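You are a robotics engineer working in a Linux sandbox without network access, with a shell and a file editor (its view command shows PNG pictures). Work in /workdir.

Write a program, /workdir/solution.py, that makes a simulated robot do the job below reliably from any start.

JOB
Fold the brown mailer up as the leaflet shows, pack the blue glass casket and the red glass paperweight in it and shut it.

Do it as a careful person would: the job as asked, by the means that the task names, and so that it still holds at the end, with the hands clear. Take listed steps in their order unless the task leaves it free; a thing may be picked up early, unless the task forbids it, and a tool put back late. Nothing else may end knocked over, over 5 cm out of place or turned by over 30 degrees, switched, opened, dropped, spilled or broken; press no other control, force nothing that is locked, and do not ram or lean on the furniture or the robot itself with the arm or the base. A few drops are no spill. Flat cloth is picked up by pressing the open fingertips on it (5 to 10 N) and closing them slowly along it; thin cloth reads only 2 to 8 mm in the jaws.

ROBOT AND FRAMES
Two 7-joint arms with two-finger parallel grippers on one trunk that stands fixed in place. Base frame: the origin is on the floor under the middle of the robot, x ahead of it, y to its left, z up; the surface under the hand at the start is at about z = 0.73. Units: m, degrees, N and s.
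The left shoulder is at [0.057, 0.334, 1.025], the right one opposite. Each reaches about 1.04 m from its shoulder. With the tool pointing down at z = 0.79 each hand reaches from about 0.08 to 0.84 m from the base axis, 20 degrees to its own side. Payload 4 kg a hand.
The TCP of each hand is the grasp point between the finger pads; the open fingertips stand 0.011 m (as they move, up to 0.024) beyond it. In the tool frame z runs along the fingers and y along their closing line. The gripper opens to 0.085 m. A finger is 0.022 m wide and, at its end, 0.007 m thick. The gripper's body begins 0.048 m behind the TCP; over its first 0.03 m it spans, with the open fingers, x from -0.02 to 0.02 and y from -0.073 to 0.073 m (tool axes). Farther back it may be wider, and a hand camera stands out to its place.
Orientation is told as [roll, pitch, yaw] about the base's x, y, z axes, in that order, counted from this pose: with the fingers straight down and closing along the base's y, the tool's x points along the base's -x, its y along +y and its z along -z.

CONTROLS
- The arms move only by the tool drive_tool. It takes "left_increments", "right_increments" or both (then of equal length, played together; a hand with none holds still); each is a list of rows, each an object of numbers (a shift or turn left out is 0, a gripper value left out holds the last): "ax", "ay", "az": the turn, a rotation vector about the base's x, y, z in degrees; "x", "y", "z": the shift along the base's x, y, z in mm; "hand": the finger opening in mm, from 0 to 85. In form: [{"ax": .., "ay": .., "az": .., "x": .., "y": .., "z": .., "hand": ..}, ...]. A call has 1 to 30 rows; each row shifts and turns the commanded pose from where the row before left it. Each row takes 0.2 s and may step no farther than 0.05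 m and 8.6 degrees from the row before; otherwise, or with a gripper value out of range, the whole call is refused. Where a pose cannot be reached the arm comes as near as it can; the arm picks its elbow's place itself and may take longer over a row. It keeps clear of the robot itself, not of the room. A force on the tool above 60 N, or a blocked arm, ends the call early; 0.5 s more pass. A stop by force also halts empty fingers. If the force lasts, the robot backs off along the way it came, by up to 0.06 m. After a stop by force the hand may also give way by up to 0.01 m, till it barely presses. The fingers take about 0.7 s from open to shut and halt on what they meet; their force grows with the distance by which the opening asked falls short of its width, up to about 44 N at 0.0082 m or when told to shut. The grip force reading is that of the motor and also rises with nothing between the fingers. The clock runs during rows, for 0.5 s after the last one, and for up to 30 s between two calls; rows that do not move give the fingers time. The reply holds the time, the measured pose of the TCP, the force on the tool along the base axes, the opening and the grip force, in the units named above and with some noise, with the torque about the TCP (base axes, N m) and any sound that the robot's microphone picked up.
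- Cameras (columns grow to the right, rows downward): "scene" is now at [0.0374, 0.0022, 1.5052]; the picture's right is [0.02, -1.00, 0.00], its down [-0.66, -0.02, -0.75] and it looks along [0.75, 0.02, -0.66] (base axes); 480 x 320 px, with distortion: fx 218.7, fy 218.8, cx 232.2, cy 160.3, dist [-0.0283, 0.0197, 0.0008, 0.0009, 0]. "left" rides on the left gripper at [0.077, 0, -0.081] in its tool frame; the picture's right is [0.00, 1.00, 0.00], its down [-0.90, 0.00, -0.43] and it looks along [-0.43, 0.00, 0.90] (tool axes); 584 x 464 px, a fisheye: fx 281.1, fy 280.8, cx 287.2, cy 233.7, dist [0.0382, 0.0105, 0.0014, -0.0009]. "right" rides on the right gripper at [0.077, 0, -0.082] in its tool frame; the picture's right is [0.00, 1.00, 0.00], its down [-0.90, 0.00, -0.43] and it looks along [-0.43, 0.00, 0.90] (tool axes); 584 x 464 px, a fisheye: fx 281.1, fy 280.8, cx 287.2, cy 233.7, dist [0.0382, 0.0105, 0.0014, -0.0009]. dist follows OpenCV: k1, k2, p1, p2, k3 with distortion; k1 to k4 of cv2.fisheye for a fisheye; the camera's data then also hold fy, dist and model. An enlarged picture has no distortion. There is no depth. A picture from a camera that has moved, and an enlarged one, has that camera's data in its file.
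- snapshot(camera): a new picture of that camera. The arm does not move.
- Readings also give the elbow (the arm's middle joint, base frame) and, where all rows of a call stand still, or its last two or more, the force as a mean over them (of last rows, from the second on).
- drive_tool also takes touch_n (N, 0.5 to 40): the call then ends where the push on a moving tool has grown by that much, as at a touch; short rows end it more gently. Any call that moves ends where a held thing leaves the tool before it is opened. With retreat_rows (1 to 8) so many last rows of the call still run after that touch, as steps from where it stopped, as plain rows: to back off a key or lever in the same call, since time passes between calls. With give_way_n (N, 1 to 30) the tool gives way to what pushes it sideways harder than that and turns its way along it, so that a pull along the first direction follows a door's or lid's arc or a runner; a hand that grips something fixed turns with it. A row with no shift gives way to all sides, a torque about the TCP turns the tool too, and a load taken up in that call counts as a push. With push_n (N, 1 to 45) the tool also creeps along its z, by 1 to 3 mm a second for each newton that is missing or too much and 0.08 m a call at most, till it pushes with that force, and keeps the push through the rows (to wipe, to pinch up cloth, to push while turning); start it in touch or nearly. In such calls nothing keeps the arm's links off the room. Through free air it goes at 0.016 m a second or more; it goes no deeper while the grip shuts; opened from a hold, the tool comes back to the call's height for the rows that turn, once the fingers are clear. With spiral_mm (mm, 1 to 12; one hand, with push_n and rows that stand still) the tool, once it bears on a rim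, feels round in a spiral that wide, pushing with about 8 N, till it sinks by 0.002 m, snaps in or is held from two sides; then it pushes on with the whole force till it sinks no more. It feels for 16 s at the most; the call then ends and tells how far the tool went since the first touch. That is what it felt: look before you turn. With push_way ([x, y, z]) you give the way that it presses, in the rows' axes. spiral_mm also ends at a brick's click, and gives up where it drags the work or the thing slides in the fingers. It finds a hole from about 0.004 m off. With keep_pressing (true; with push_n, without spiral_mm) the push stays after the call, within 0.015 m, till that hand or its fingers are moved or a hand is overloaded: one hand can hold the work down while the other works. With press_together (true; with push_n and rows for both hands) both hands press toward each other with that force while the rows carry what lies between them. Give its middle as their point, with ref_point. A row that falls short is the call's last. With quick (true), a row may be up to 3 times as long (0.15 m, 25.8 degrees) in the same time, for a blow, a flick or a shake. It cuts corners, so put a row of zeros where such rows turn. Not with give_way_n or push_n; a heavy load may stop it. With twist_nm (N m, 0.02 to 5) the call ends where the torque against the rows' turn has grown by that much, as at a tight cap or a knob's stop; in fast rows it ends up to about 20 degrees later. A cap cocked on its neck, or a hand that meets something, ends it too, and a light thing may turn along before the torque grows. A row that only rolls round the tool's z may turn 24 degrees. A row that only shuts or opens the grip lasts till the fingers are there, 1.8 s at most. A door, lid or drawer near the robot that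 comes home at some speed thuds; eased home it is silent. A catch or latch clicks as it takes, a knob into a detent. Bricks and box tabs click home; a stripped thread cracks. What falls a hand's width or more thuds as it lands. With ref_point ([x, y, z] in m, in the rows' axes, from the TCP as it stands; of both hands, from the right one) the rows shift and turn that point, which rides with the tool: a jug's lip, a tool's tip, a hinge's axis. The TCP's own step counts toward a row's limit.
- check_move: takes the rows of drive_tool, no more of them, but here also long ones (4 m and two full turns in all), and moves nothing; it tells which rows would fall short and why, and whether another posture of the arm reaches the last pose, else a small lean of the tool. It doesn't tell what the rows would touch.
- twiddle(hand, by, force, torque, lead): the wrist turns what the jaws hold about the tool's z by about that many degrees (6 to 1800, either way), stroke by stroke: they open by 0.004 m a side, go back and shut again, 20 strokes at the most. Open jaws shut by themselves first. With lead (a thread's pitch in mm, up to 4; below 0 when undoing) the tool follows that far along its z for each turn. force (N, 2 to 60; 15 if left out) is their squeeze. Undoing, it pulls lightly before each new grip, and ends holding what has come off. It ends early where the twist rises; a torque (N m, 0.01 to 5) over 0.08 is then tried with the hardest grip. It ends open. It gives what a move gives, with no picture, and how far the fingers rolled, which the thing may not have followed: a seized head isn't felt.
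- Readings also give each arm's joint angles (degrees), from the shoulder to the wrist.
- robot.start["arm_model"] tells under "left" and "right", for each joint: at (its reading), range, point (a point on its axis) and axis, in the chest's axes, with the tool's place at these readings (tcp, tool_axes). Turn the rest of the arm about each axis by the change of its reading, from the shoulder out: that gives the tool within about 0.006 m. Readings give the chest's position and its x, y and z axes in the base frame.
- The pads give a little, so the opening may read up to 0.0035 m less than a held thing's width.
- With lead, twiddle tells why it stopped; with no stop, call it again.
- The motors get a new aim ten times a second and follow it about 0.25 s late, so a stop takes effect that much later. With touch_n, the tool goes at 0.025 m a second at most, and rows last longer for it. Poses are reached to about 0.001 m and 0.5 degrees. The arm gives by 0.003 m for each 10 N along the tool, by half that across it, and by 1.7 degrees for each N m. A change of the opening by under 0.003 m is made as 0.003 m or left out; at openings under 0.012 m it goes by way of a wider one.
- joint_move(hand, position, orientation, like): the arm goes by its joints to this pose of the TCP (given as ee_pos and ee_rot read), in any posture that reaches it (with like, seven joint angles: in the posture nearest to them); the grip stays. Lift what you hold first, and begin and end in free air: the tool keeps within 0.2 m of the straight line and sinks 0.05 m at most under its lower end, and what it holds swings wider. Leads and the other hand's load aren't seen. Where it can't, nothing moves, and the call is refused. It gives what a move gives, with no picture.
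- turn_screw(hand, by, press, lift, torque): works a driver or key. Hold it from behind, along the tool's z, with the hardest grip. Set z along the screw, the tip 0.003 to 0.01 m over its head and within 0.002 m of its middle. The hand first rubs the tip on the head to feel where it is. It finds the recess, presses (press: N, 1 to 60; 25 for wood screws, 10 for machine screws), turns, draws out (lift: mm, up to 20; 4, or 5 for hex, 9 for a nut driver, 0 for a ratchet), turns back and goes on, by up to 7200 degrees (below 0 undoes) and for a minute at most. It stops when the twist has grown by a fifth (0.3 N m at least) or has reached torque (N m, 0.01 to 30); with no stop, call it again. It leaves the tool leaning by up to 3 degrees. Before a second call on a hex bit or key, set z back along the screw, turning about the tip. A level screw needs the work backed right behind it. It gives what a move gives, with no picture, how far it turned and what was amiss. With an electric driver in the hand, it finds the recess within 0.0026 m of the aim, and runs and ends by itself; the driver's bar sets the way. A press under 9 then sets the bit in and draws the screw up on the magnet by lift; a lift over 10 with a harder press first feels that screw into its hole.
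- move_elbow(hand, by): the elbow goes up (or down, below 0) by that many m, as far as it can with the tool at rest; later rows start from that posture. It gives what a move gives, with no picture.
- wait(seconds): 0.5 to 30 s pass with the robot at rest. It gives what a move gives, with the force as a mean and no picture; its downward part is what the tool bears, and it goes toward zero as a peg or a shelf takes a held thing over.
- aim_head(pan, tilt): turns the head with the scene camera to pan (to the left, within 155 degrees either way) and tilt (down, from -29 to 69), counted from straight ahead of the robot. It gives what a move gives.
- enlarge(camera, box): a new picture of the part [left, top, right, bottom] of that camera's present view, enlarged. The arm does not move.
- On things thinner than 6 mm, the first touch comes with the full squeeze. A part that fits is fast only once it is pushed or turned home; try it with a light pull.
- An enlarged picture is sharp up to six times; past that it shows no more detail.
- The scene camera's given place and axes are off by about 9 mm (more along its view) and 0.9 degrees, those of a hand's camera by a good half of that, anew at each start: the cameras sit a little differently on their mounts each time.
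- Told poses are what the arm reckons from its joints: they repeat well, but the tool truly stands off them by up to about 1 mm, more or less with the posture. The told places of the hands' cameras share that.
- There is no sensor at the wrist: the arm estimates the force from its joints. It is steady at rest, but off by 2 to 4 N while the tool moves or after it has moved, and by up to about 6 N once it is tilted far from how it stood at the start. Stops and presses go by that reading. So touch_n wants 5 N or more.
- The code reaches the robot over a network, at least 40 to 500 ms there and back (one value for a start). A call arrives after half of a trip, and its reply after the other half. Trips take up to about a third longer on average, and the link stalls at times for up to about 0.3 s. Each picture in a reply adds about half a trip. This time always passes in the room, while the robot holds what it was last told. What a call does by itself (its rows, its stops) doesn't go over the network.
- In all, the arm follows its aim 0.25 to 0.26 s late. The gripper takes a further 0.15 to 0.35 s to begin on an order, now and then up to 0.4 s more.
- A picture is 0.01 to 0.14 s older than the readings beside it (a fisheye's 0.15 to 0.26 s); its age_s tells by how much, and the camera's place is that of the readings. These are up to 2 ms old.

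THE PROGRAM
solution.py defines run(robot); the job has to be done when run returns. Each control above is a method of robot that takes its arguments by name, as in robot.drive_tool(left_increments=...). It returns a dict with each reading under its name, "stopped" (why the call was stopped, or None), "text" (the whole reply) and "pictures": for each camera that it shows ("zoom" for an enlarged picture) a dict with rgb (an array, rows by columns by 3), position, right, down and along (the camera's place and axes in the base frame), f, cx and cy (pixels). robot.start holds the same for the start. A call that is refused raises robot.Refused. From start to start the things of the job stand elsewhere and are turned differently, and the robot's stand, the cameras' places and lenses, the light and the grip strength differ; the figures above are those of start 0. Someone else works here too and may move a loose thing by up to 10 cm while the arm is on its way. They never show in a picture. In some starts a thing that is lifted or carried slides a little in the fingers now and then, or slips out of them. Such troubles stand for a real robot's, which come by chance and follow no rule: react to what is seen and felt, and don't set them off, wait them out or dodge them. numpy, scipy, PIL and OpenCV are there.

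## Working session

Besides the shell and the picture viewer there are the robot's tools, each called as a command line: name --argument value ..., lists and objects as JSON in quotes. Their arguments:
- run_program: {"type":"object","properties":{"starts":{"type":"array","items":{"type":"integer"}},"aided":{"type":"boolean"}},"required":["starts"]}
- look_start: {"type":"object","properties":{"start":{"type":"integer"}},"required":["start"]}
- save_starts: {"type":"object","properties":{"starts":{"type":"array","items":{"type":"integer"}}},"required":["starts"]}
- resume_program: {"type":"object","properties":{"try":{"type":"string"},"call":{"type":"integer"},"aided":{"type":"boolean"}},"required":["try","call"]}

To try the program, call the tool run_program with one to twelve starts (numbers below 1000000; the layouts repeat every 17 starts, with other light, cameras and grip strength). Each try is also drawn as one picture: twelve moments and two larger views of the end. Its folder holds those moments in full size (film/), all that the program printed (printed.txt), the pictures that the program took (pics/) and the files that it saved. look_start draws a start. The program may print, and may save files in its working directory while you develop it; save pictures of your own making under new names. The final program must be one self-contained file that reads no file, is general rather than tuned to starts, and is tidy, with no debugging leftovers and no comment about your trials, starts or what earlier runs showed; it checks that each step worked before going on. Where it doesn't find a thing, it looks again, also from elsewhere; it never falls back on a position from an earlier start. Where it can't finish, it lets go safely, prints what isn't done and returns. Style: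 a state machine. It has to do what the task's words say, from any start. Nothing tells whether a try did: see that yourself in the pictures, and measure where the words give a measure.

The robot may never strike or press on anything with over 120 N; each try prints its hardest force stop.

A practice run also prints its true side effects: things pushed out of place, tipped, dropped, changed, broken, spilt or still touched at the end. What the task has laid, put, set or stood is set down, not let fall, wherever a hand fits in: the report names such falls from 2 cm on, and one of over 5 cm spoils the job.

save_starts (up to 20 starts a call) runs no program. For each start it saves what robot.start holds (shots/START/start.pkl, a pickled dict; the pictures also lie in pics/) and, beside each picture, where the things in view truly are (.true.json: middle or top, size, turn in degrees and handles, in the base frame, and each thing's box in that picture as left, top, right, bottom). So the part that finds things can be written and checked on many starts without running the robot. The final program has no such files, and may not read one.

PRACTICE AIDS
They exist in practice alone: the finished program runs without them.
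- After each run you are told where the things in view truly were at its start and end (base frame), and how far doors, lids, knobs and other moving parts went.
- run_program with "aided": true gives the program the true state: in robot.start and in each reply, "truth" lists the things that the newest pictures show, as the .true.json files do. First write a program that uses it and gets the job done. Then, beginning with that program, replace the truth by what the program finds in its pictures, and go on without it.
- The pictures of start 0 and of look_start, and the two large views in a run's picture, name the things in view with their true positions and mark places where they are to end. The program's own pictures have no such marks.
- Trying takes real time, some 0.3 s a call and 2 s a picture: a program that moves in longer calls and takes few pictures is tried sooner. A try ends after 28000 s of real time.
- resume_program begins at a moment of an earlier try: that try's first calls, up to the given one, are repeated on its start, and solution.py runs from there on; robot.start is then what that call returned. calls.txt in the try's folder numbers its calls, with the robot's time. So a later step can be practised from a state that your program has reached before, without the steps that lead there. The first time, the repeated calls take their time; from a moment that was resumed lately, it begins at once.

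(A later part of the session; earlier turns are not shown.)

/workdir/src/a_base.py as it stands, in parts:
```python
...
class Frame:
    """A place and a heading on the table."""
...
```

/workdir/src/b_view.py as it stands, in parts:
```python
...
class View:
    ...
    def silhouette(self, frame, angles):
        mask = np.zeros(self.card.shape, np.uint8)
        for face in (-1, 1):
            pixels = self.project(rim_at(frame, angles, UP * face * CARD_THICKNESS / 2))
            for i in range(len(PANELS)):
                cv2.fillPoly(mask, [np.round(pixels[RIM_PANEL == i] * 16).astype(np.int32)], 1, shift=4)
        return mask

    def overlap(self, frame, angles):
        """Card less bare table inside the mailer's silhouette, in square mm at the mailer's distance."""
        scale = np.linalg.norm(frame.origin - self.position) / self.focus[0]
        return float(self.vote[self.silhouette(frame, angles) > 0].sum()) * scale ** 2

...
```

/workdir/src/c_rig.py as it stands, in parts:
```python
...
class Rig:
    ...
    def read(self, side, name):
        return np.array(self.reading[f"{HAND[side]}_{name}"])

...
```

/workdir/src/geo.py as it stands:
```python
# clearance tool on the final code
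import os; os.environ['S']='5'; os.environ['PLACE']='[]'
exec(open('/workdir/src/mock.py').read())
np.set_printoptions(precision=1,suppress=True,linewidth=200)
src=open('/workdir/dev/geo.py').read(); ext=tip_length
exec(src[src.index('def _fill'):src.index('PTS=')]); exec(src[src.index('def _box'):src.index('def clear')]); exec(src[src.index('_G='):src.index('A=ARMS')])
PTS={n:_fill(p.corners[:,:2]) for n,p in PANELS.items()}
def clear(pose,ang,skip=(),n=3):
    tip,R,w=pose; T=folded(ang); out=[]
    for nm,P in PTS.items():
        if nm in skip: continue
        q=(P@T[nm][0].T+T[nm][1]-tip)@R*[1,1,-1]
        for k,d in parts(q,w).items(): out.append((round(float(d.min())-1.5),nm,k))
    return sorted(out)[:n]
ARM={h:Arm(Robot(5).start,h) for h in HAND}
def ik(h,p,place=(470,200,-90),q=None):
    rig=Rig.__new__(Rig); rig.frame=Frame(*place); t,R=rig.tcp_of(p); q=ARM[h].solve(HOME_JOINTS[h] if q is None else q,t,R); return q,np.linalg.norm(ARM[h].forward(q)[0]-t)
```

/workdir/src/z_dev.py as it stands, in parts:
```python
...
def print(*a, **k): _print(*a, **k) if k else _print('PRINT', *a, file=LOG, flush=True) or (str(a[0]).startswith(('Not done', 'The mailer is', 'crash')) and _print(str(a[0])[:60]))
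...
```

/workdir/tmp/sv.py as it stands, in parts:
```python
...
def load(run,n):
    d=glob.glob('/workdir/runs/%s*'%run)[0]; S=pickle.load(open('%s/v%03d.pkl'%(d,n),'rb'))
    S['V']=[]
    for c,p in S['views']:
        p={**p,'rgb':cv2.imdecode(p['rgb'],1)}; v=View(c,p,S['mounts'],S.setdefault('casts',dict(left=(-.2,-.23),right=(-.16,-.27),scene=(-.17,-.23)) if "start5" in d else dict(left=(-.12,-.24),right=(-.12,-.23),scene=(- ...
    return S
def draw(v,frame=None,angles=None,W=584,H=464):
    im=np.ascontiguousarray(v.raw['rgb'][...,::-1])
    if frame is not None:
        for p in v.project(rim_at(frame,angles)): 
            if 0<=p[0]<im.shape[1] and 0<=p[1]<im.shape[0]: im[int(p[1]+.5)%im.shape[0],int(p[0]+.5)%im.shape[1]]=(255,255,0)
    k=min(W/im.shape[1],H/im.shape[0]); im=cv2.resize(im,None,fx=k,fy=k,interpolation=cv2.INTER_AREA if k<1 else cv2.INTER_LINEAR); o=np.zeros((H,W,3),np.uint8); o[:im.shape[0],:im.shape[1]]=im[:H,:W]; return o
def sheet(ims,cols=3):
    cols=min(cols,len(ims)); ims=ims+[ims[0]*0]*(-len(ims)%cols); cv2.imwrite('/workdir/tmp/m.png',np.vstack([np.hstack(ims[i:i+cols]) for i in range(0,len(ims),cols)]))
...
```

```bash
cd /workdir && python3 tmp/sum.py 053 | cut -c1-220 | head -80; cat tmp/sv.py
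```

```text
053_start0 | last roll the right side in call 505 tr | err p90 [1.1 1.2 0.6] max [1.7 1.6 0.9] qmin 0.68 | Not done: roll the right side in, 
   c29 lay the blank square check_square ('the blank does not yet lie square')
   c368 roll the right side in check_side_home ('the side wall sprang open')
   c406 roll the right side in check_side_home ('the side wall sprang open')
   c455 roll the right side in check_side_home ('the side wall sprang open')
   c505 roll the right side in check_side_home ('the side wall sprang open')
053_start1 | last raise the front wall call 222 try  | err p90 [0.6 2.3 0.3] max [0.7 2.9 0.4] qmin 0.86 | Not done: raise the front wall, se
   c127 raise the front wall check_front_up ('the front wall stayed down')
   c158 raise the front wall check_front_up ('the front wall stayed down')
   c190 raise the front wall check_front_up ('the front wall stayed down')
   c222 raise the front wall check_front_up ('the front wall stayed down')
053_start2 | last shut the lid call 610 try 1 | err p90 [1.8 0.9 0.5] max [2.  1.7 1.4] qmin 0.78 | The mailer is folded, packed and s
053_start3 | last lift the right side call 407 try 4 | err p90 [1.1 1.6 0.9] max [2.1 2.5 1. ] qmin 0.8 | Not done: lift the right side, cre
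   c322 lift the right side check_side_up ('the side wall stayed down')
   c351 lift the right side check_side_up ('the side wall stayed down')
   c379 lift the right side check_side_up ('the side wall stayed down')
   c407 lift the right side check_side_up ('the side wall stayed down')
053_start4 | last lift the right side call 431 try 4 | err p90 [2.3 1.4 0.6] max [3.9 2.4 0.7] qmin 0.83 | Not done: lift the right side, cre
   c127 raise the front wall check_front_up ('the front wall stayed down')
   c346 lift the right side check_side_up ('the side wall stayed down')
   c375 lift the right side check_side_up ('the side wall stayed down')
   c403 lift the right side check_side_up ('the side wall stayed down')
   c431 lift the right side check_side_up ('the side wall stayed down')
053_start6 | last raise the front wall call 224 try  | err p90 [1.9 1.  0.6] max [2.  1.1 0.7] qmin 0.89 | Not done: raise the front wall, se
   c129 raise the front wall check_front_up ('the front wall stayed down')
   c160 raise the front wall check_front_up ('the front wall stayed down')
   c192 raise the front wall check_front_up ('the front wall stayed down')
   c224 raise the front wall check_front_up ('the front wall stayed down')
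053_start7 | last roll the right side in call 493 tr | err p90 [1.1 1.2 0.6] max [1.3 1.7 0.9] qmin 0.77 | Not done: roll the right side in, 
   c355 roll the right side in check_side_home ('the side wall sprang open')
   c393 roll the right side in check_side_home ('the side wall sprang open')
   c444 roll the right side in check_side_home ('the side wall sprang open')
   c493 roll the right side in check_side_home ('the side wall sprang open')
053_start8 | last raise the front wall call 236 try  | err p90 [1.  1.7 0.3] max [1.3 1.8 0.4] qmin 0.9 | Not done: raise the front wall, se
   c29 lay the blank square check_square ('the blank does not yet lie square')
   c141 raise the front wall check_front_up ('the front wall stayed down')
   c172 raise the front wall check_front_up ('the front wall stayed down')
   c204 raise the front wall check_front_up ('the front wall stayed down')
   c236 raise the front wall check_front_up ('the front wall stayed down')
053_start9 | last shut the lid call 624 try 1 | err p90 [1.4 1.3 0.8] max [3.2 1.7 1.8] qmin 0.73 | The mailer is folded, packed and s
   c29 lay the blank square check_square ('the blank does not yet lie square')
053_start13 | last raise the front wall call 221 try  | err p90 [1.1 2.2 0.5] max [1.4 2.3 1.1] qmin 0.83 | Not done: raise the front wall, se
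   c126 raise the front wall check_front_up ('the front wall stayed down')
   c157 raise the front wall check_front_up ('the front wall stayed down')
   c189 raise the front wall check_front_up ('the front wall stayed down')
   c221 raise the front wall check_front_up ('the front wall stayed down')
053_start14 | last shut the lid call 610 try 1 | err p90 [1.3 0.9 0.5] max [1.8 1.3 1.5] qmin 0.75 | The mailer is folded, packed and s
053_start16 | last raise the front wall call 255 try  | err p90 [1.4 1.7 1. ] max [ 7. 61. 32.] qmin 0.18 | Not done: raise the front wall, se
   c29 lay the blank square check_square ('the blank does not yet lie square')
   c42 lay the blank square check_square ('the mailer is not where it is looked for')
   c58 lay the blank square check_square ('the mailer is not where it is looked for')
   c60 lay the blank square check_square ('the blank does not yet lie square')
   c160 raise the front wall check_front_up ('the front wall stayed down')
   c191 raise the front wall check_front_up ('the front wall stayed down')
   c223 raise the front wall check_front_up ('the front wall stayed down')
   c255 raise the front wall check_front_up ('the front wall stayed down')
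# show views: run n [n...]  -> tmp/m.png with model overlay
import pickle,sys,glob
for f in('a_base','b_view','c_rig','d_eyes'): exec(open('/workdir/src/%s.py'%f).read())
np.set_printoptions(precision=1,suppress=True,linewidth=200)
def load(run,n):
    d=glob.glob('/workdir/runs/%s*'%run)[0]; S=pickle.load(open('%s/v%03d.pkl'%(d,n),'rb'))
    S['V']=[]
    for c,p in S['views']:
        p={**p,'rgb':cv2.imdecode(p['rgb'],1)}; v=View(c,p,S['mounts'],S.setdefault('casts',dict(left=(-.2,-.23),right=(-.16,-.27),scene=(-.17,-.23)) if "start5" in d else dict(left=(-.12,-.24),right=(-.12,-.23),scene=(-.16,-.22)))); v.raw=p; S['V'].append(v)
    return S
def draw(v,frame=None,angles=None,W=584,H=464):
    im=np.ascontiguousarray(v.raw['rgb'][...,::-1])
    if frame is not None:
        for p in v.project(rim_at(frame,angles)): 
            if 0<=p[0]<im.shape[1] and 0<=p[1]<im.shape[0]: im[int(p[1]+.5)%im.shape[0],int(p[0]+.5)%im.shape[1]]=(255,255,0)
    k=min(W/im.shape[1],H/im.shape[0]); im=cv2.resize(im,None,fx=k,fy=k,interpolation=cv2.INTER_AREA if k<1 else cv2.INTER_LINEAR); o=np.zeros((H,W,3),np.uint8); o[:im.shape[0],:im.shape[1]]=im[:H,:W]; return o
def sheet(ims,cols=3):
    cols=min(cols,len(ims)); ims=ims+[ims[0]*0]*(-len(ims)%cols); cv2.imwrite('/workdir/tmp/m.png',np.vstack([np.hstack(ims[i:i+cols]) for i in range(0,len(ims),cols)]))
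if __name__=='__main__':
    ims=[]
    for a in sys.argv[2:]:
        n,_,k=a.rstrip('o').partition('.'); S=load(sys.argv[1],int(n))
        for v in (S['V'] if not k else [S['V'][int(k)]]): ims.append(draw(v,Frame(*S['place']) if a.endswith('o') else None,S['angles']))
    sheet(ims,2 if len(ims)==4 else 3)
```

```bash
cd /workdir && grep -n "SEE.*check_front_up\|^STATE raise the front\|FAIL" runs/053_start1/log.txt | head -20; ls runs/053_start1 | head -50 | tr '\n' ' '
```

```text
89:STATE raise the front wall call 127 try 1
109:SEE 12 check_front_up:1285 at [536.4 201.2 -90.7] moved [ 1.2 -1.5 -1.6] err [-0.6 -1.8  0.3] n=353 q=0.96 fr=0/46
110:FAIL raise the front wall check_front_up Setback('the front wall stayed down')
117:STATE raise the front wall call 158 try 2
138:SEE 15 check_front_up:1285 at [536.8 202.2 -90.8] moved [-0.5 -0.3 -0.1] err [-0.2 -1.8  0.2] n=356 q=0.95 fr=0/49
139:FAIL raise the front wall check_front_up Setback('the front wall stayed down')
146:STATE raise the front wall call 190 try 3
167:SEE 18 check_front_up:1285 at [537.7 203.1 -90.9] moved [-0.1 -0.  -0.2] err [-0.3 -1.9  0.1] n=349 q=0.93 fr=0/51
168:FAIL raise the front wall check_front_up Setback('the front wall stayed down')
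175:STATE raise the front wall call 222 try 4
196:SEE 21 check_front_up:1285 at [538.5 204.1 -91. ] moved [-0.3 -0.2 -0.1] err [-0.5 -1.9 -0. ] n=347 q=0.93 fr=0/51
197:FAIL raise the front wall check_front_up Setback('the front wall stayed down')
calls.txt film film.png log.txt pics printed.txt solution.py state_000.pkl state_029.pkl state_042.pkl state_068.pkl state_096.pkl state_127.pkl state_158.pkl state_190.pkl state_222.pkl v001.pkl v002.pkl v003.pkl v004.pkl v005.pkl v006.pkl v007.pkl v008.pkl v009.pkl v010.pkl v011.pkl v012.pkl v013.pkl v014.pkl v015.pkl v016.pkl v017.pkl v018.pkl v019.pkl v020.pkl v021.pkl 
```

```bash
cd /workdir && python3 tmp/sv.py 053_start1 12.0 12.1 12.0o 12.1o
```

```text
(no output)
```

View /workdir/tmp/m.png

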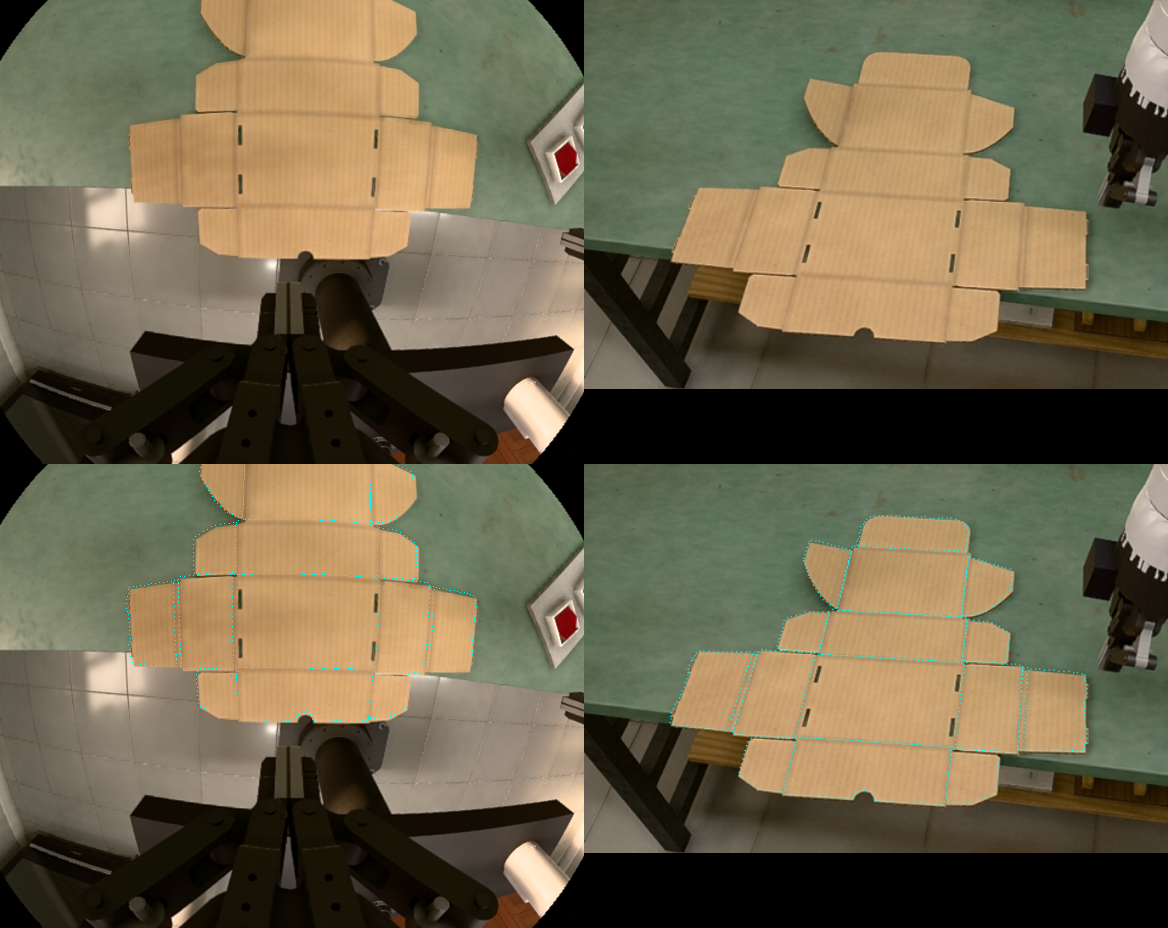

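```bash
cd /workdir && sed -n 89,140p runs/053_start1/log.txt | cut -c1-200; cat > tmp/t1.py <<'E'
exec(open('tmp/sv.py').read().split("if __name__")[0])
S=load('053_start1',12); print(S['angles'],S['tang'],S['place'])
ims=[]
for v in S['V']:
    for a in (0,48):
        ims.append(draw(v,Frame(*S['place']),{**S['angles'],'front':a}))
    print([int(v.overlap(Frame(*S['place']),{**S['angles'],'front':a})) for a in range(0,90,8)])
sheet(ims,2)
E
python3 tmp/t1.py
```

```text
STATE raise the front wall call 127 try 1
  hold:1071 254 r[88 -14 113] F[1 1 1] w0 e1 q-4/-22/35/-18 
SEE 10 hold:1071 at [534.1 201.  -89.1] moved [ 0.4 -0.5  0. ] err [ 0.1 -2.  -0.1] n=309 q=0.97 
  hold:1072 257 r[18 16 10] F[0 -1 1] w0 e0 q-4/-23/30/-21 
  hold:1075 259 r[15 18 3] F[7 -5 25] w0 e8 q-5/-23/29/-20 ba=44
  hold:1076 261 r[16 18 3] F[-1 5 26] w0 e1 q-6/-23/25/-19 feL=-1
  pry:1118 263 l[-41 -145 132] F[-1 0 0] w0 e1 q-15/4/55/-19 
SEE 11 pry:1118 at [535.2 202.7 -89.1] moved [1.1 1.7 0. ] err [ 0.2 -2.3 -0.1] n=150 q=0.99 
  pry:1119 266 l[-42 -145 0] F[-2 -1 1] w0 e1 q-12/9/34/-23 
  pry:1120 269 l[-44 -121 39] F[-3 -12 2] w0 e8 q-13/8/45/-20 fr=34
  pry:1122 271 l[-42 -142 -1] F[-1 1 1] w0 e1 q-7/13/17/-28 fr=11
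  pry:1123 274 l[-42 -114 35] F[1 -4 -2] w0 e4 q-9/11/28/-25 fr=43
  raise_front:1276 276 l[-42 -70 51] F[0 -3 0] w0 e1 q-10/10/35/-22 fr=86
  raise_front:1277 278 
  raise_front:1278 281 l[-213 -122 130] F[0 1 0] w0 e1 q-12/6/43/6 fr=46
  raise_front:1281 283 r[20 15 13] F[0 0 1] w0 e27 q-3/-22/30/-21 
  raise_front:1282 285 r[249 -21 150] F[0 2 1] w0 e1 q-11/-25/37/-1 
  check_front_up:1285 286 l[-212 -123 215] F[-2 0 -1] w0 e1 q-13/3/59/9 
  check_front_up:1285 288 l[-20 -70 215] F[-2 0 1] w0 e0 q-19/10/50/-27 
  check_front_up:1285 292 l[-301 -70 215] F[-1 0 1] w0 e1 q-12/-1/50/24 
SEE 12 check_front_up:1285 at [536.4 201.2 -90.7] moved [ 1.2 -1.5 -1.6] err [-0.6 -1.8  0.3] n=353 q=0.96 fr=0/46
FAIL raise the front wall check_front_up Setback('the front wall stayed down')
PRINT raise the front wall: the front wall stayed down
  withdraw:1161 293 l[-300 -79 261] F[-2 1 0] w0 e1 q-12/-1/58/24 
  withdraw:1161 294 JM l[-338 -141 245] F[0 1 -1] w0 e70 q-23/6/67/25 
  withdraw:1161 296 r[282 -22 223] F[1 0 1] w0 e1 q-9/-23/48/-3 
  withdraw:1161 296 r[283 -22 260] F[-1 -1 0] w0 e1 q-9/-22/54/-6 
  withdraw:1161 298 JM r[603 -149 245] F[0 1 0] w0 e335 q4/0/64/13 
STATE raise the front wall call 158 try 2
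  hold:1071 302 r[87 -14 115] F[2 0 1] w0 e1 q-10/-14/33/-27 
SEE 13 hold:1071 at [536.8 201.3 -90.8] moved [ 0.4  0.  -0.1] err [-0.2 -1.7  0.2] n=306 q=0.96 fr=0/46
  hold:1072 305 r[18 17 10] F[0 0 2] w0 e1 q-8/-14/28/-29 
  hold:1075 308 r[16 18 3] F[6 -5 25] w0 e8 q-9/-15/27/-28 
  hold:1076 309 r[16 18 3] F[-1 4 25] w0 e1 q-10/-15/24/-27 
  pry:1118 312 l[-44 -145 132] F[0 0 1] w0 e2 q-29/12/57/-25 
  pry:1118 313 ELBOW l[-43 -146 132] F[-1 1 0] w0 e1 q-20/7/56/-20 
SEE 14 pry:1118 at [537.3 202.5 -90.7] moved [0.5 1.2 0.1] err [-0.7 -2.5  0.3] n=162 q=0.96 fr=0/46
  pry:1119 317 l[-41 -145 1] F[-1 1 0] w0 e1 q-14/12/34/-24 
  pry:1120 320 l[-41 -111 41] F[0 1 1] w0 e1 q-16/10/45/-21 fr=55
  pry:1122 322 l[-41 -144 0] F[-1 1 1] w0 e1 q-9/16/19/-29 fr=46
  pry:1123 325 l[-41 -112 38] F[-1 -2 1] w0 e1 q-12/14/29/-25 fr=50
  raise_front:1276 327 l[-41 -69 52] F[0 -2 1] w0 e1 q-13/12/36/-23 fr=90
  raise_front:1277 329 
  raise_front:1278 332 l[-211 -123 130] F[-1 0 0] w0 e1 q-14/7/44/6 fr=50
  raise_front:1281 334 r[20 16 13] F[-1 1 0] w0 e25 q-8/-14/29/-29 
  raise_front:1282 336 r[249 -21 150] F[0 -1 1] w0 e1 q-18/-19/34/-9 
  check_front_up:1285 337 l[-211 -123 216] F[0 0 0] w0 e1 q-15/4/60/9 
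  check_front_up:1285 339 l[-20 -70 214] F[-1 1 0] w0 e1 q-23/11/51/-26 
  check_front_up:1285 342 l[-300 -69 215] F[-2 1 1] w0 e1 q-16/0/51/24 
SEE 15 check_front_up:1285 at [536.8 202.2 -90.8] moved [-0.5 -0.3 -0.1] err [-0.2 -1.8  0.2] n=356 q=0.95 fr=0/49
FAIL raise the front wall check_front_up Setback('the front wall stayed down')
PRINT raise the front wall: the front wall stayed down
{'wingL': 40} {'innerL': 0.0, 'front earL': 0.0, 'topL': 0.0, 'outerL': -0.0, 'tuck': 0.1, 'front': -0.1, 'back earL': 0.1, 'wingR': 0.2, 'lid': 0.0, 'back': -0.0, 'back earR': 0.1, 'wingL': 35.0, 'outerR': 0.0, 'topR': 0.2, 'innerR': 0.0, 'front earR': -1.4} [479.4 203.3 -86.3]
[82975, 83368, 83506, 83534, 83421, 83093, 82342, 81174, 79647, 77783, 75649, 73265]
[93901, 92554, 90817, 88715, 86264, 83542, 80626, 77535, 75787, 75756, 75752, 75728]
```

View /workdir/tmp/m.png

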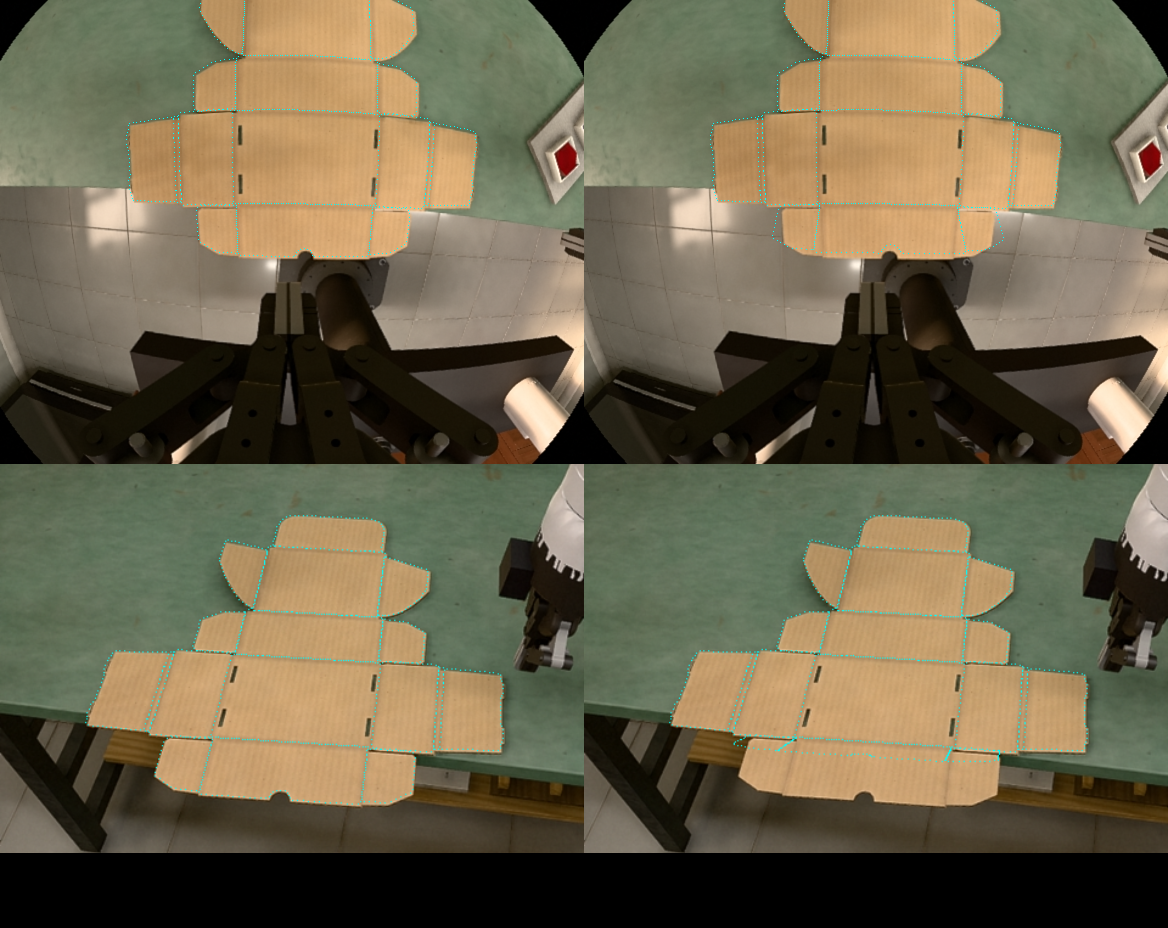

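```bash
cd /workdir && sed -i "s|d=glob.glob('/workdir/runs/%s\*'%run)\[0\]|d=sorted(glob.glob('/workdir/runs/%s*'%run),key=len)[0]|" tmp/sv.py && python3 tmp/t1.py
```

```text
{'wingL': np.float64(31.255936841117098), 'back': np.float64(45.35108525708522), 'front': 0} {'front earL': -0.8, 'innerL': -0.0, 'topL': -0.0, 'outerL': 0.2, 'front': 45.6, 'back earL': 0.1, 'back': 43.9, 'outerR': 0.1, 'front earR': 0.0, 'back earR': 0.1, 'wingL': 34.0, 'lid': -0.0, 'topR': 0.2, 'innerR': 0.1, 'wingR': 0.2, 'tuck': 0.1} [535.2 202.7 -89.1]
[87787, 87950, 88101, 88229, 88345, 88425, 88135, 86907, 84949, 82633, 79958, 77157]
[105318, 103842, 102066, 100485, 100235, 99777, 98135, 95016, 93718, 93699, 93682, 93661]
```

View /workdir/tmp/m.png

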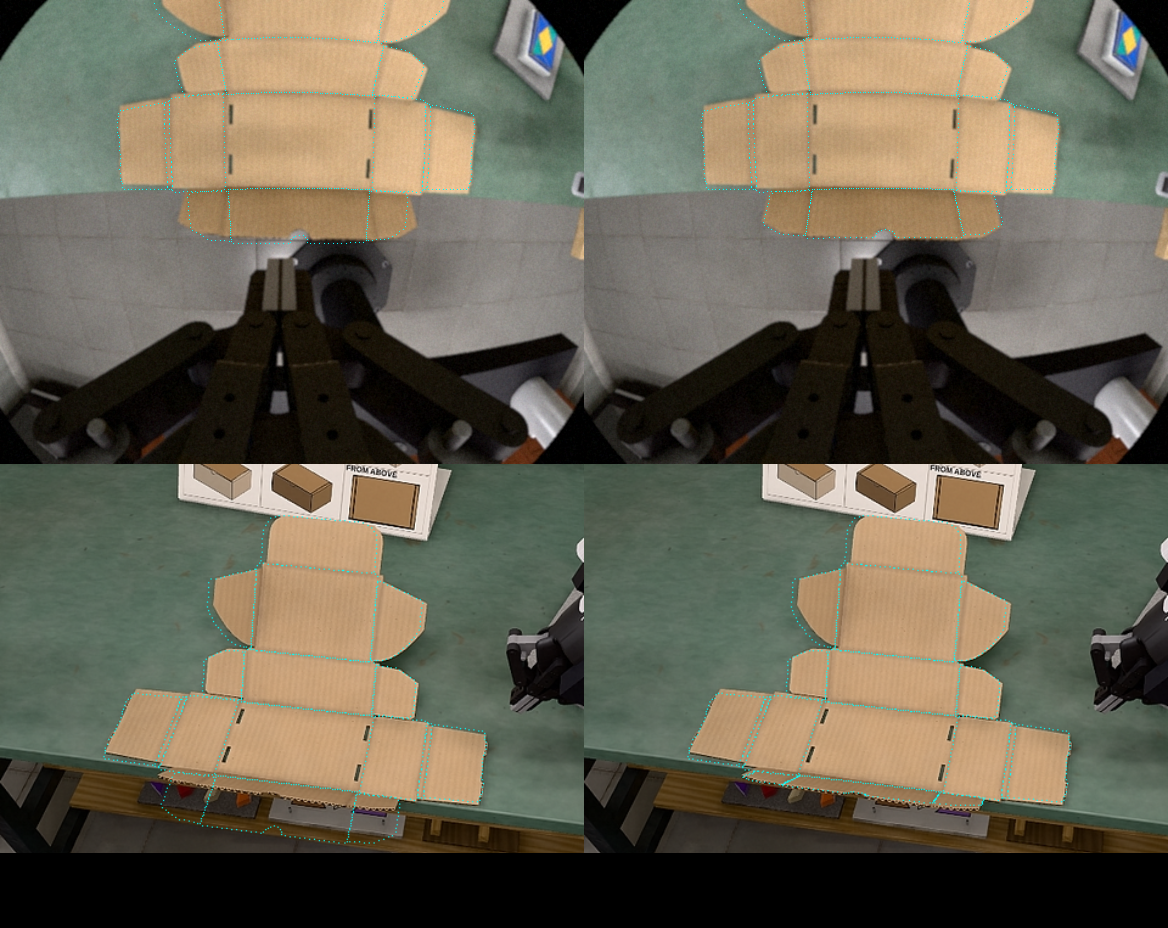

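```bash
cd /workdir && cat > tmp/t2.py <<'E'
exec(open('tmp/sv.py').read().split("if __name__")[0])
import os
H={k:np.zeros((2,3,100,100)) for k in('scene','hand')}
for st in (0,1,2,3,4,6,7,8,9,13,14,16):
    d='053_start%d'%st; n=len(glob.glob('runs/%s/v*.pkl'%d))
    for i in range(3,n+1,2):
        S=load(d,i)
        if not S['tag'].startswith('check'): continue
        for v in S['V']:
            m=v.silhouette(Frame(*S['place']),S['tang']); ins=cv2.erode(m,np.ones((7,7)))>0; out=(cv2.dilate(m,np.ones((7,7)))==0)&(cv2.dilate(m,np.ones((121,121)))>0)
            if v.table.sum()<500: continue
            lum=v.light[...,1]-np.median(v.light[...,1][v.table])
            for j,sel in enumerate((ins,out&~v.table)):
                sel=sel&v.lit
                k='scene' if v.camera=='scene' else 'hand'
                H[k][j,0]+=np.histogram2d(v.blue[sel],v.red[sel],100,[[-1.2,.6],[-.4,1.4]])[0]
                s2=sel&v.card
                H[k][j,1]+=np.histogram2d(lum[s2],v.red[s2],100,[[-2,1.5],[-.4,1.4]])[0]
                H[k][j,2]+=np.histogram2d(lum[s2],v.blue[s2],100,[[-2,1.5],[-1.2,.6]])[0]
rows=[]
for k in H:
    r=[]
    for c in range(3):
        im=np.zeros((100,100,3)); im[...,1]=np.log1p(H[k][0,c])/14; im[...,2]=np.log1p(H[k][1,c])/14
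        im=cv2.resize((np.clip(im*1.3-.2,0,1)*255).astype(np.uint8),(400,400),interpolation=cv2.INTER_NEAREST)
        for t in range(0,400,44): im[t,::4]=128; im[::4,t]=128
        r.append(im)
    rows.append(np.hstack(r))
cv2.imwrite('tmp/m.png',np.vstack(rows))
E
time python3 tmp/t2.py
```

```text
real	0m7.861s
user	0m7.838s
sys	0m0.171s
```

View /workdir/tmp/m.png

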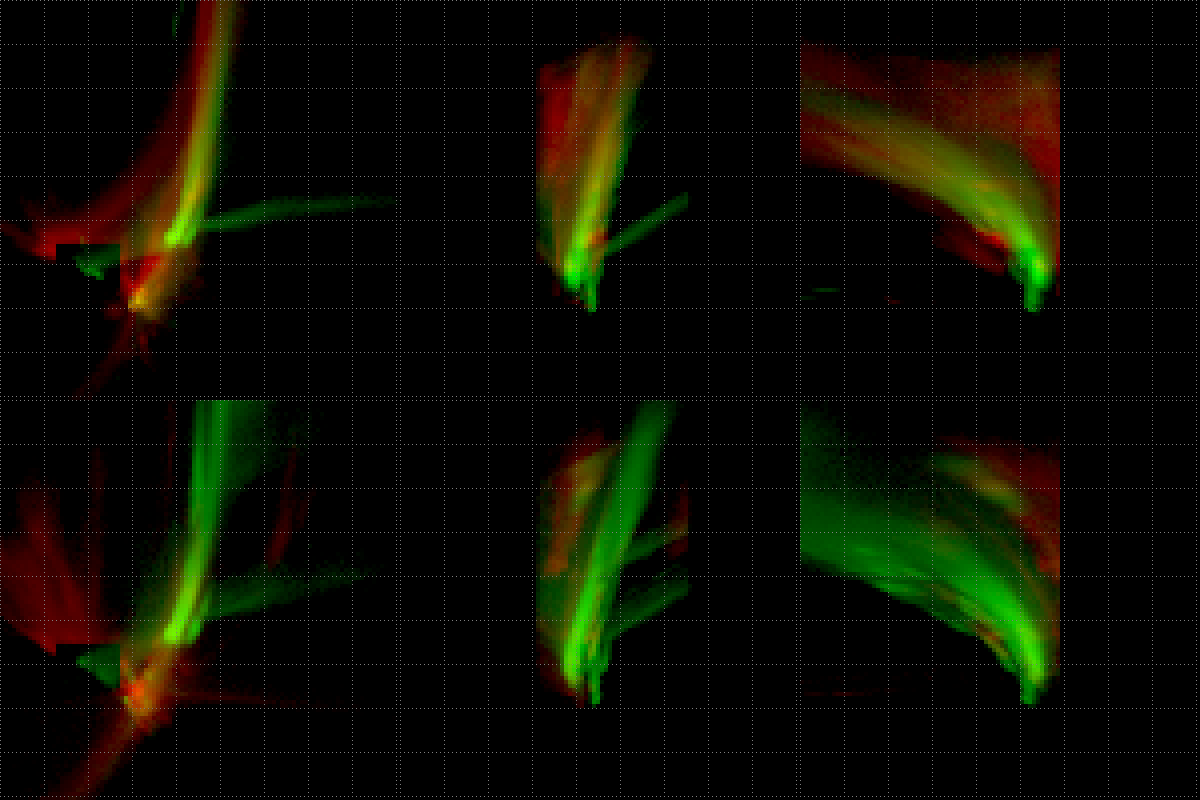

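```bash
cd /workdir && awk '/STATE square the walls/{p=1} /STATE lift the right side call 351/{p=0} p' runs/053_start3/log.txt | grep -v "withdraw\|check_walls:.* l\[" | tail -n +18 | cut -c1-170; head -3 runs/053_start3/log.txt | cut -c1-200; grep "STATE lay" runs/053_start*/log.txt | cut -c1-130
```

```text
  square_walls:1375 650 
  square_walls:1376 653 r[188 110 121] F[-2 -1 -4] w0 e1 q-2/125/-74/-155 ba=87 li=1 wR=1
  square_walls:1378 659 r[234 -36 156] F[0 -1 -1] w0 e16 q0/161/-51/24 
  square_walls:1378 661 r[239 -52 161] F[0 -1 -3] w0 e2 q6/164/-51/69 
  unhold:1081 663 l[1 -5 28] F[-1 1 1] w0 e14 q15/-57/43/-54 
  unhold:1082 664 l[-43 -6 119] F[0 1 2] w0 e2 q22/-45/55/-63 
  unhold:1083 667 l[-239 -51 160] F[1 2 0] w0 e1 q29/-23/60/-46 
  unhold:1083 668 ELBOW l[-239 -50 160] F[0 2 -1] w0 e1 q13/-16/57/-53 
SEE 31 check_walls:1382 at [486.2 207.2 -88.8] moved [-0.6  0.1  0.1] err [0.2 1.2 0.2] n=548 q=0.99 ba=88/87 fr=88/88
STATE lift the right side call 322 try 1
  hold:1071 684 l[-9 -12 137] F[0 1 0] w0 e2 q6/-37/50/-76 
SEE 32 hold:1071 at [486.5 207.  -88.9] moved [ 0.3 -0.2 -0. ] err [0.5 1.  0.1] n=312 q=0.86 
  hold:1072 688 l[0 -4 11] F[0 0 0] w0 e0 q0/-49/33/-60 
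  hold:1075 691 l[-1 -4 7] F[0 -5 27] w0 e5 q-1/-49/33/-59 
  hold:1076 693 l[-1 -4 7] F[-3 -1 26] w0 e0 q-1/-50/31/-59 
  pry:1118 695 r[249 0 133] F[1 -1 0] w0 e1 q30/167/-68/64 
  pry:1118 696 ELBOW r[249 0 132] F[0 0 1] w0 e0 q23/172/-67/61 
SEE 33 pry:1118 at [486.6 206.7 -88.9] moved [ 0.  -0.4 -0.1] err [0.6 0.7 0.1] n=304 q=0.93 
  pry:1119 700 r[249 1 10] F[3 -7 17] w0 e9 q34/156/-54/71 
  pry:1120 703 r[220 0 42] F[2 -1 -1] w0 e1 q35/157/-61/68 
  pry:1122 705 r[248 1 9] F[4 -4 18] w0 e9 q28/150/-46/81 
  pry:1123 708 r[216 0 39] F[1 -1 0] w0 e1 q30/151/-52/76 
  lift_side:1398 714 r[41 3 93] F[-1 -1 -1] w0 e1 q21/139/-40/77 
  lift_side:1399 718 
  lift_side:1401 721 r[198 2 130] F[-1 -1 -2] w0 e1 q26/147/-49/82 
SEE 34 check_side_up:1405 at [486.6 206.1 -89. ] moved [-0.  -0.5 -0. ] err [-0.4  0.1  0. ] n=360 q=0.98 iR=23/0 oR=3/0 tR=-25/-0
FAIL lift the right side check_side_up Setback('the side wall stayed down')
PRINT lift the right side: the side wall stayed down
  let_go:1143 737 l[-2 -4 29] F[1 0 0] w0 e13 q0/-47/35/-63 
STATE find the mailer call 0 try 1
  survey:1169 10 JM l[400 539 258] F[0 -2 0] w85 e209 q-21/6/67/25 
  survey:1169 19 JM r[380 -400 259] F[2 -2 0] w85 e179 q3/0/64/13 
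runs/053_start0/log.txt:STATE lay the blank square call 29 try 1 goal [470 230 -88] edge 375.0
runs/053_start0/log.txt:STATE lay the blank square call 43 try 2 goal [470 230 -88] edge 375.0
runs/053_start1/log.txt:STATE lay the blank square call 29 try 1 goal [520 200 -88] edge 470.0
runs/053_start13/log.txt:STATE lay the blank square call 28 try 1 goal [520 230 -88] edge 470.0
runs/053_start14/log.txt:STATE lay the blank square call 31 try 1 goal [450 210 -88] edge 275.0
runs/053_start16/log.txt:STATE lay the blank square call 29 try 1 goal [480 200 -88] edge 425.0
runs/053_start16/log.txt:STATE lay the blank square call 42 try 2 goal [480 200 -88] edge 425.0
runs/053_start16/log.txt:STATE lay the blank square call 58 try 3 goal [480 200 -88] edge 425.0
runs/053_start16/log.txt:STATE lay the blank square call 60 try 4 goal [480 200 -88] edge 425.0
runs/053_start16/log.txt:STATE lay the blank square call 62 try 5 goal [480 200 -88] edge 425.0
runs/053_start2/log.txt:STATE lay the blank square call 29 try 1 goal [480 200 -88] edge 375.0
runs/053_start3/log.txt:STATE lay the blank square call 29 try 1 goal [480 200 -88] edge 375.0
runs/053_start4/log.txt:STATE lay the blank square call 29 try 1 goal [480 200 -88] edge 325.0
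runs/053_start6/log.txt:STATE lay the blank square call 29 try 1 goal [480 210 -88] edge 420.0
runs/053_start7/log.txt:STATE lay the blank square call 30 try 1 goal [480 210 -88] edge 320.0
runs/053_start8/log.txt:STATE lay the blank square call 29 try 1 goal [480 200 -88] edge 425.0
runs/053_start8/log.txt:STATE lay the blank square call 43 try 2 goal [480 200 -88] edge 425.0
runs/053_start9/log.txt:STATE lay the blank square call 29 try 1 goal [470 230 -88] edge 375.0
runs/053_start9/log.txt:STATE lay the blank square call 42 try 2 goal [470 230 -88] edge 375.0
```

```bash
cd /workdir && ls shots/3 shots/3/pics | head -20; python3 - <<'E'
import json,glob,numpy as np
for s in range(17):
    f=glob.glob('shots/%d/**/*scene*.true.json'%s,recursive=True)[0]; T=json.load(open(f))
    T=T if isinstance(T,list) else T.get('things',T)
    if s==0: print([t['name'] for t in T])
    o=''
    for t in T:
        if 'board' in t['name'] or 'leaflet' in t['name'] or t['name']=='brown mailer':
            o+=' | %s %s %s %s'%(t['name'][:9],(np.array(t['centre'][:2])*1000).round(),round(t['yaw']),(np.array(t.get('size',[0]))*1000).round() if s==0 else '')
    print(s,o)
E
cat src/mock.py src/scan.py
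```

```text
shots/3:
pics
start.pkl

shots/3/pics:
000_left.json
000_left.png
000_left.true.json
000_right.json
000_right.png
000_right.true.json
000_scene.json
000_scene.png
000_scene.true.json
['brown mailer', 'blue glass casket', 'brown mailer inside', 'red glass paperweight', 'kaleidoscope barrel', 'brown mailer left wall top', 'brown mailer left outer wall', 'brown mailer left inner wall', 'brown mailer left front ear', 'blue glass wheel', 'brown mailer left back ear', 'brown mailer front wall', 'wheel board', 'brown mailer back wall', 'brown mailer left lid wing', 'brown mailer lid']
0  | brown mai [591. 221.] -39 [176. 113.   3.] | wheel boa [ 673. -580.] -90 [250. 275.  22.]
1  | brown mai [595. 282.] -95 
2  | brown mai [585.  74.] -53  | order boa [ 661. -312.] -5 
3  | brown mai [572. 324.] -46 
4  | brown mai [431. 278.] -77  | order boa [489. -86.] -78 
5  | brown mai [465. 213.] -93  | order boa [ 552. -212.] -140 
6  | brown mai [606. 174.] -123 
7  | brown mai [461. 137.] -113  | order boa [ 494. -192.] -10 
8  | brown mai [593. 281.] -57 
9  | brown mai [509. 243.] -107  | order boa [561. -92.] 99 
10  | brown mai [472. 171.] -88 
11  | brown mai [403. 205.] -86  | order boa [ 536. -212.] -163 
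12  | brown mai [455. 185.] -91  | order boa [ 557. -162.] -172  | mailer le [860. 310.] -86 
13  | brown mai [621. 246.] -56  | order boa [ 675. -143.] 16 
14  | brown mai [399.  79.] -58  | order boa [ 495. -231.] -77 
15  | brown mai [583. 133.] -115  | order boa [ 632. -206.] -90 
16  | brown mai [631.  63.] 38  | order boa [ 586. -240.] -134 
# dry run: kinematics only, vision stubbed. S=start PLACE=x,y
import warnings; warnings.simplefilter('ignore')
import pickle,json,sys,os,copy,traceback,numpy as np
os.makedirs('/tmp/mock',exist_ok=True); os.chdir('/tmp/mock')
G={}; exec(compile(''.join(open('/workdir/src/'+f).read() for f in sorted(os.listdir('/workdir/src')) if f[0] in 'abcdef' and f[1]=='_'),'solution','exec'),G); globals().update(G)
class Robot:
    class Refused(Exception): pass
    def __init__(s,i):
        s.start=pickle.load(open(f'/workdir/shots/{i}/start.pkl','rb')); s.T={t['name']:t for c in('scene','left','right') for t in json.load(open(f'/workdir/shots/{i}/pics/000_{c}.true.json'))['things']}
        s.st=copy.deepcopy(s.start); s.calls=0; s.arm={HAND[h]:Arm(s.start,h) for h in HAND}; s.bad=set(); s.pics=0
    def rep(s): s.calls+=1; return dict(s.st)
    def drive_tool(s,left_increments=None,right_increments=None,**k):
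        if left_increments and right_increments: assert len(left_increments)==len(right_increments)
        for h,rows in(('left',left_increments),('right',right_increments)):
            if rows is None: continue
            assert 1<=len(rows)<=30; json.dumps(rows)
            for r in rows:
                d=np.array([r.get(a,0) for a in 'xyz']); w=np.array([r.get('a'+a,0) for a in 'xyz'])
                assert np.linalg.norm(d)<=50 and np.linalg.norm(w)<=8.6 and 0<=r.get('hand',0)<=85
                s.st[h+'_ee_pos']=list(s.st[h+'_ee_pos']+d/1000)
                s.st[h+'_ee_rot']=list((Rotation.from_rotvec(w,degrees=True)*Rotation.from_euler('xyz',s.st[h+'_ee_rot'],degrees=True)).as_euler('xyz',degrees=True))
                s.solve(h,s.st[h+'_joint angles'])
                if 'hand' in r: s.st[h+'_gripper_width']=r['hand']/1000
            st=[f.name for f in traceback.extract_stack()]
            if 'grab_wall' in st: s.st[h+'_gripper_width']=.008
            if 'pack' in st and s.st[h+'_gripper_width']<.05: s.st[h+'_gripper_width']=.054
            if 'raise_back' in st and s.st[h+'_gripper_width']<.002: s.st[h+'_gripper_width']=.003
        s.st['time_s']+=.2*len(left_increments or right_increments)+.7; r=s.rep()
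        if 'seat_tabs' in st: r['text']='heard: click, click'
        return r
    def joint_move(s,hand,position,orientation,like=None):
        s.st[hand+'_ee_pos']=position; s.st[hand+'_ee_rot']=orientation; s.solve(hand,like); return s.rep()
    def solve(s,h,q):
        p=np.array(s.st[h+'_ee_pos'])*1000; R=Rotation.from_euler('xyz',s.st[h+'_ee_rot'],degrees=True).as_matrix()@TOOL_AT_REST
        q=s.arm[h].solve(q,p,R); s.st[h+'_joint angles']=list(q); p1,R1=s.arm[h].forward(q)[:2]
        if np.linalg.norm(p1-p)>1.5 or abs(R1-R).max()>.02 or abs(q[6])>171:
            k=tuple('%s:%d'%(f.name,f.lineno) for f in traceback.extract_stack() if f.filename=='solution' and hasattr(Job,f.name))[-2:]
            if k not in s.bad: s.bad.add(k); print('  UNREACH',h,p.round(),q.round(),*k)
    def __getattr__(s,n):
        if n in('wait','aim_head','move_elbow'): return lambda **k:s.rep()
        raise AttributeError(n)
def trial(i,place=None):
    r=Robot(i); m=r.T['brown mailer']; V=View('scene',r.start['pictures']['scene'],{'scene':np.zeros(6)},{})
    def pic(*a,**k): r.pics+=1; return V
    Eyes.hand_view=Eyes.close_up=pic; Eyes.overview=lambda s:(setattr(s,'wide',V),pic())[1]; Eyes.settle=lambda s,v,f=():None
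    Eyes.measure=lambda s,v,spans:s.angles
    F=Frame(*(np.array(m['centre'][:2])*1000),m['yaw']) if place is None else Frame(*place)
    G['find_blank']=lambda v:None if any(f.name=='measure_blank' for f in traceback.extract_stack()) else F; G['fit_mailer']=lambda v,f,*a,**k:Fit(f,{},999,1); View.edges=lambda *a:(np.zeros(99),0,0,0)
    def T(th): return r.T.get(th.name) or dict(centre=[.6,-.2,.75],yaw=0)
    G['spot_thing']=lambda v,th:np.array(T(th)['centre'][:2])*1000
    def ft(v,th,near):
        if any(f.name=='check_packed' for f in traceback.extract_stack()): return 1,near,-90
        return 1,np.r_[np.array(T(th)['centre'][:2])*1000,740+th.height],T(th)['yaw']+(90 if th is PAPERWEIGHT else 0)
    G['fit_thing']=ft; G['meeting']=lambda e,p:(p[0],0)
    if place is not None: Layout.suits=lambda *a:True; Layout.packing_place=lambda s:np.array([max(475,place[0]+15),130,-90]); Layout.__init__=lambda *a:None
    if os.environ.get('EXTRA'): exec(open('/workdir/src/'+os.environ['EXTRA']).read(),globals(),dict(r=r))
    print('start',i); run(r); print('  ok',r.calls,'calls',r.pics,'pics',round(r.st['time_s']),'s')
if os.environ.get('UPTO'):
    for n in list(STATES)[int(os.environ['UPTO']):]: del STATES[n]
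P=os.environ.get('PLACE')
for i in os.environ.get('S','5').split(','):
    for p in (eval(P) if P else [None]): p and print(p); trial(int(i),p and np.array(p,float))
# feasibility of each state's contact poses over places
import os,sys,io,contextlib; os.environ['S']='5'; os.environ['PLACE']='[]'
exec(open('/workdir/src/mock.py').read())
REC=[]; _mb=Rig.move_both; _home=Rig.home
def st(): return [f.name for f in traceback.extract_stack() if f.filename=='solution' and hasattr(Job,f.name)]
def mb(self,paths,*a,**k):
    s=st(); ln=[f.lineno for f in traceback.extract_stack() if f.filename=='solution' and hasattr(Job,f.name)][-1]; fly=any(f.name=='fly_both' for f in traceback.extract_stack())
    if s[0] not in('survey','lay_square') and 'pick_up' not in s:
        for h,p in paths.items():
            for q in (p[-1:] if fly else p[::max(1,len(p)//3)]+p[-1:]): REC.append((s[0],s[-1]+':%d'%ln,h,q))
    return _mb(self,paths,*a,**k)
Rig.move_both=mb
with contextlib.redirect_stdout(io.StringIO()): trial(5,np.array([475.,200,-90]))
A={h:Arm(Robot(5).start,h) for h in HAND}
def bad(place,states):
    rig=Rig.__new__(Rig); rig.frame=Frame(*place); out={}; Q={h:HOME_JOINTS[h] for h in HAND}
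    for s,tag,h,p in REC:
        if s not in states: continue
        t,R=rig.tcp_of(p); q=A[h].solve(Q[h],t,R); e=np.linalg.norm(A[h].forward(q)[0]-t)
        if e>1.5 or abs(wrap(q[6]))>170: q=A[h].solve(HOME_JOINTS[h],t,R); e=np.linalg.norm(A[h].forward(q)[0]-t)
        q[6]=wrap(q[6]); Q[h]=q if e<1.5 else HOME_JOINTS[h]
        k='N' if q[3]>142 else 'F' if e>1.5 or q[3]<12 else 'R' if abs(q[6])>170 else None
        if k: out[tag+HAND[h][0]]=k
    return out
GR={'A':('lift_wing','raise_back','raise_front'),'B':('set_back','flatten_wing','set_front','fold_left_ears'),'C':('fold_right_ears','build_right_side'),'D':('build_left_side',),'E':('pack_casket','pack_paperweight'),'F':('fold_tuck','fold_right_wing','fold_left_wing','shut_lid')}
if __name__=='__main__':
  import collections
  for g in sys.argv[1]:
    C=collections.Counter(); ys=(170,215,260) if g<'E' else (80,130,180,230); print(g,'rows x; groups yaw -100,-90,-80,-70; y',ys)
    for x in(430,455,480,505,530):
        o='%d '%x
        for yaw in(-100,-90,-80,-70):
            for y in ys:
                b=bad((x,y,yaw),GR[g]); o+=' %-5s'%((''.join(sorted(set(b.values())))+str(len(b))) if b else '.')
                if yaw in(-90,): C.update(k+v for k,v in b.items())
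            o+='|'
        print(o)
    print(dict(C))
```

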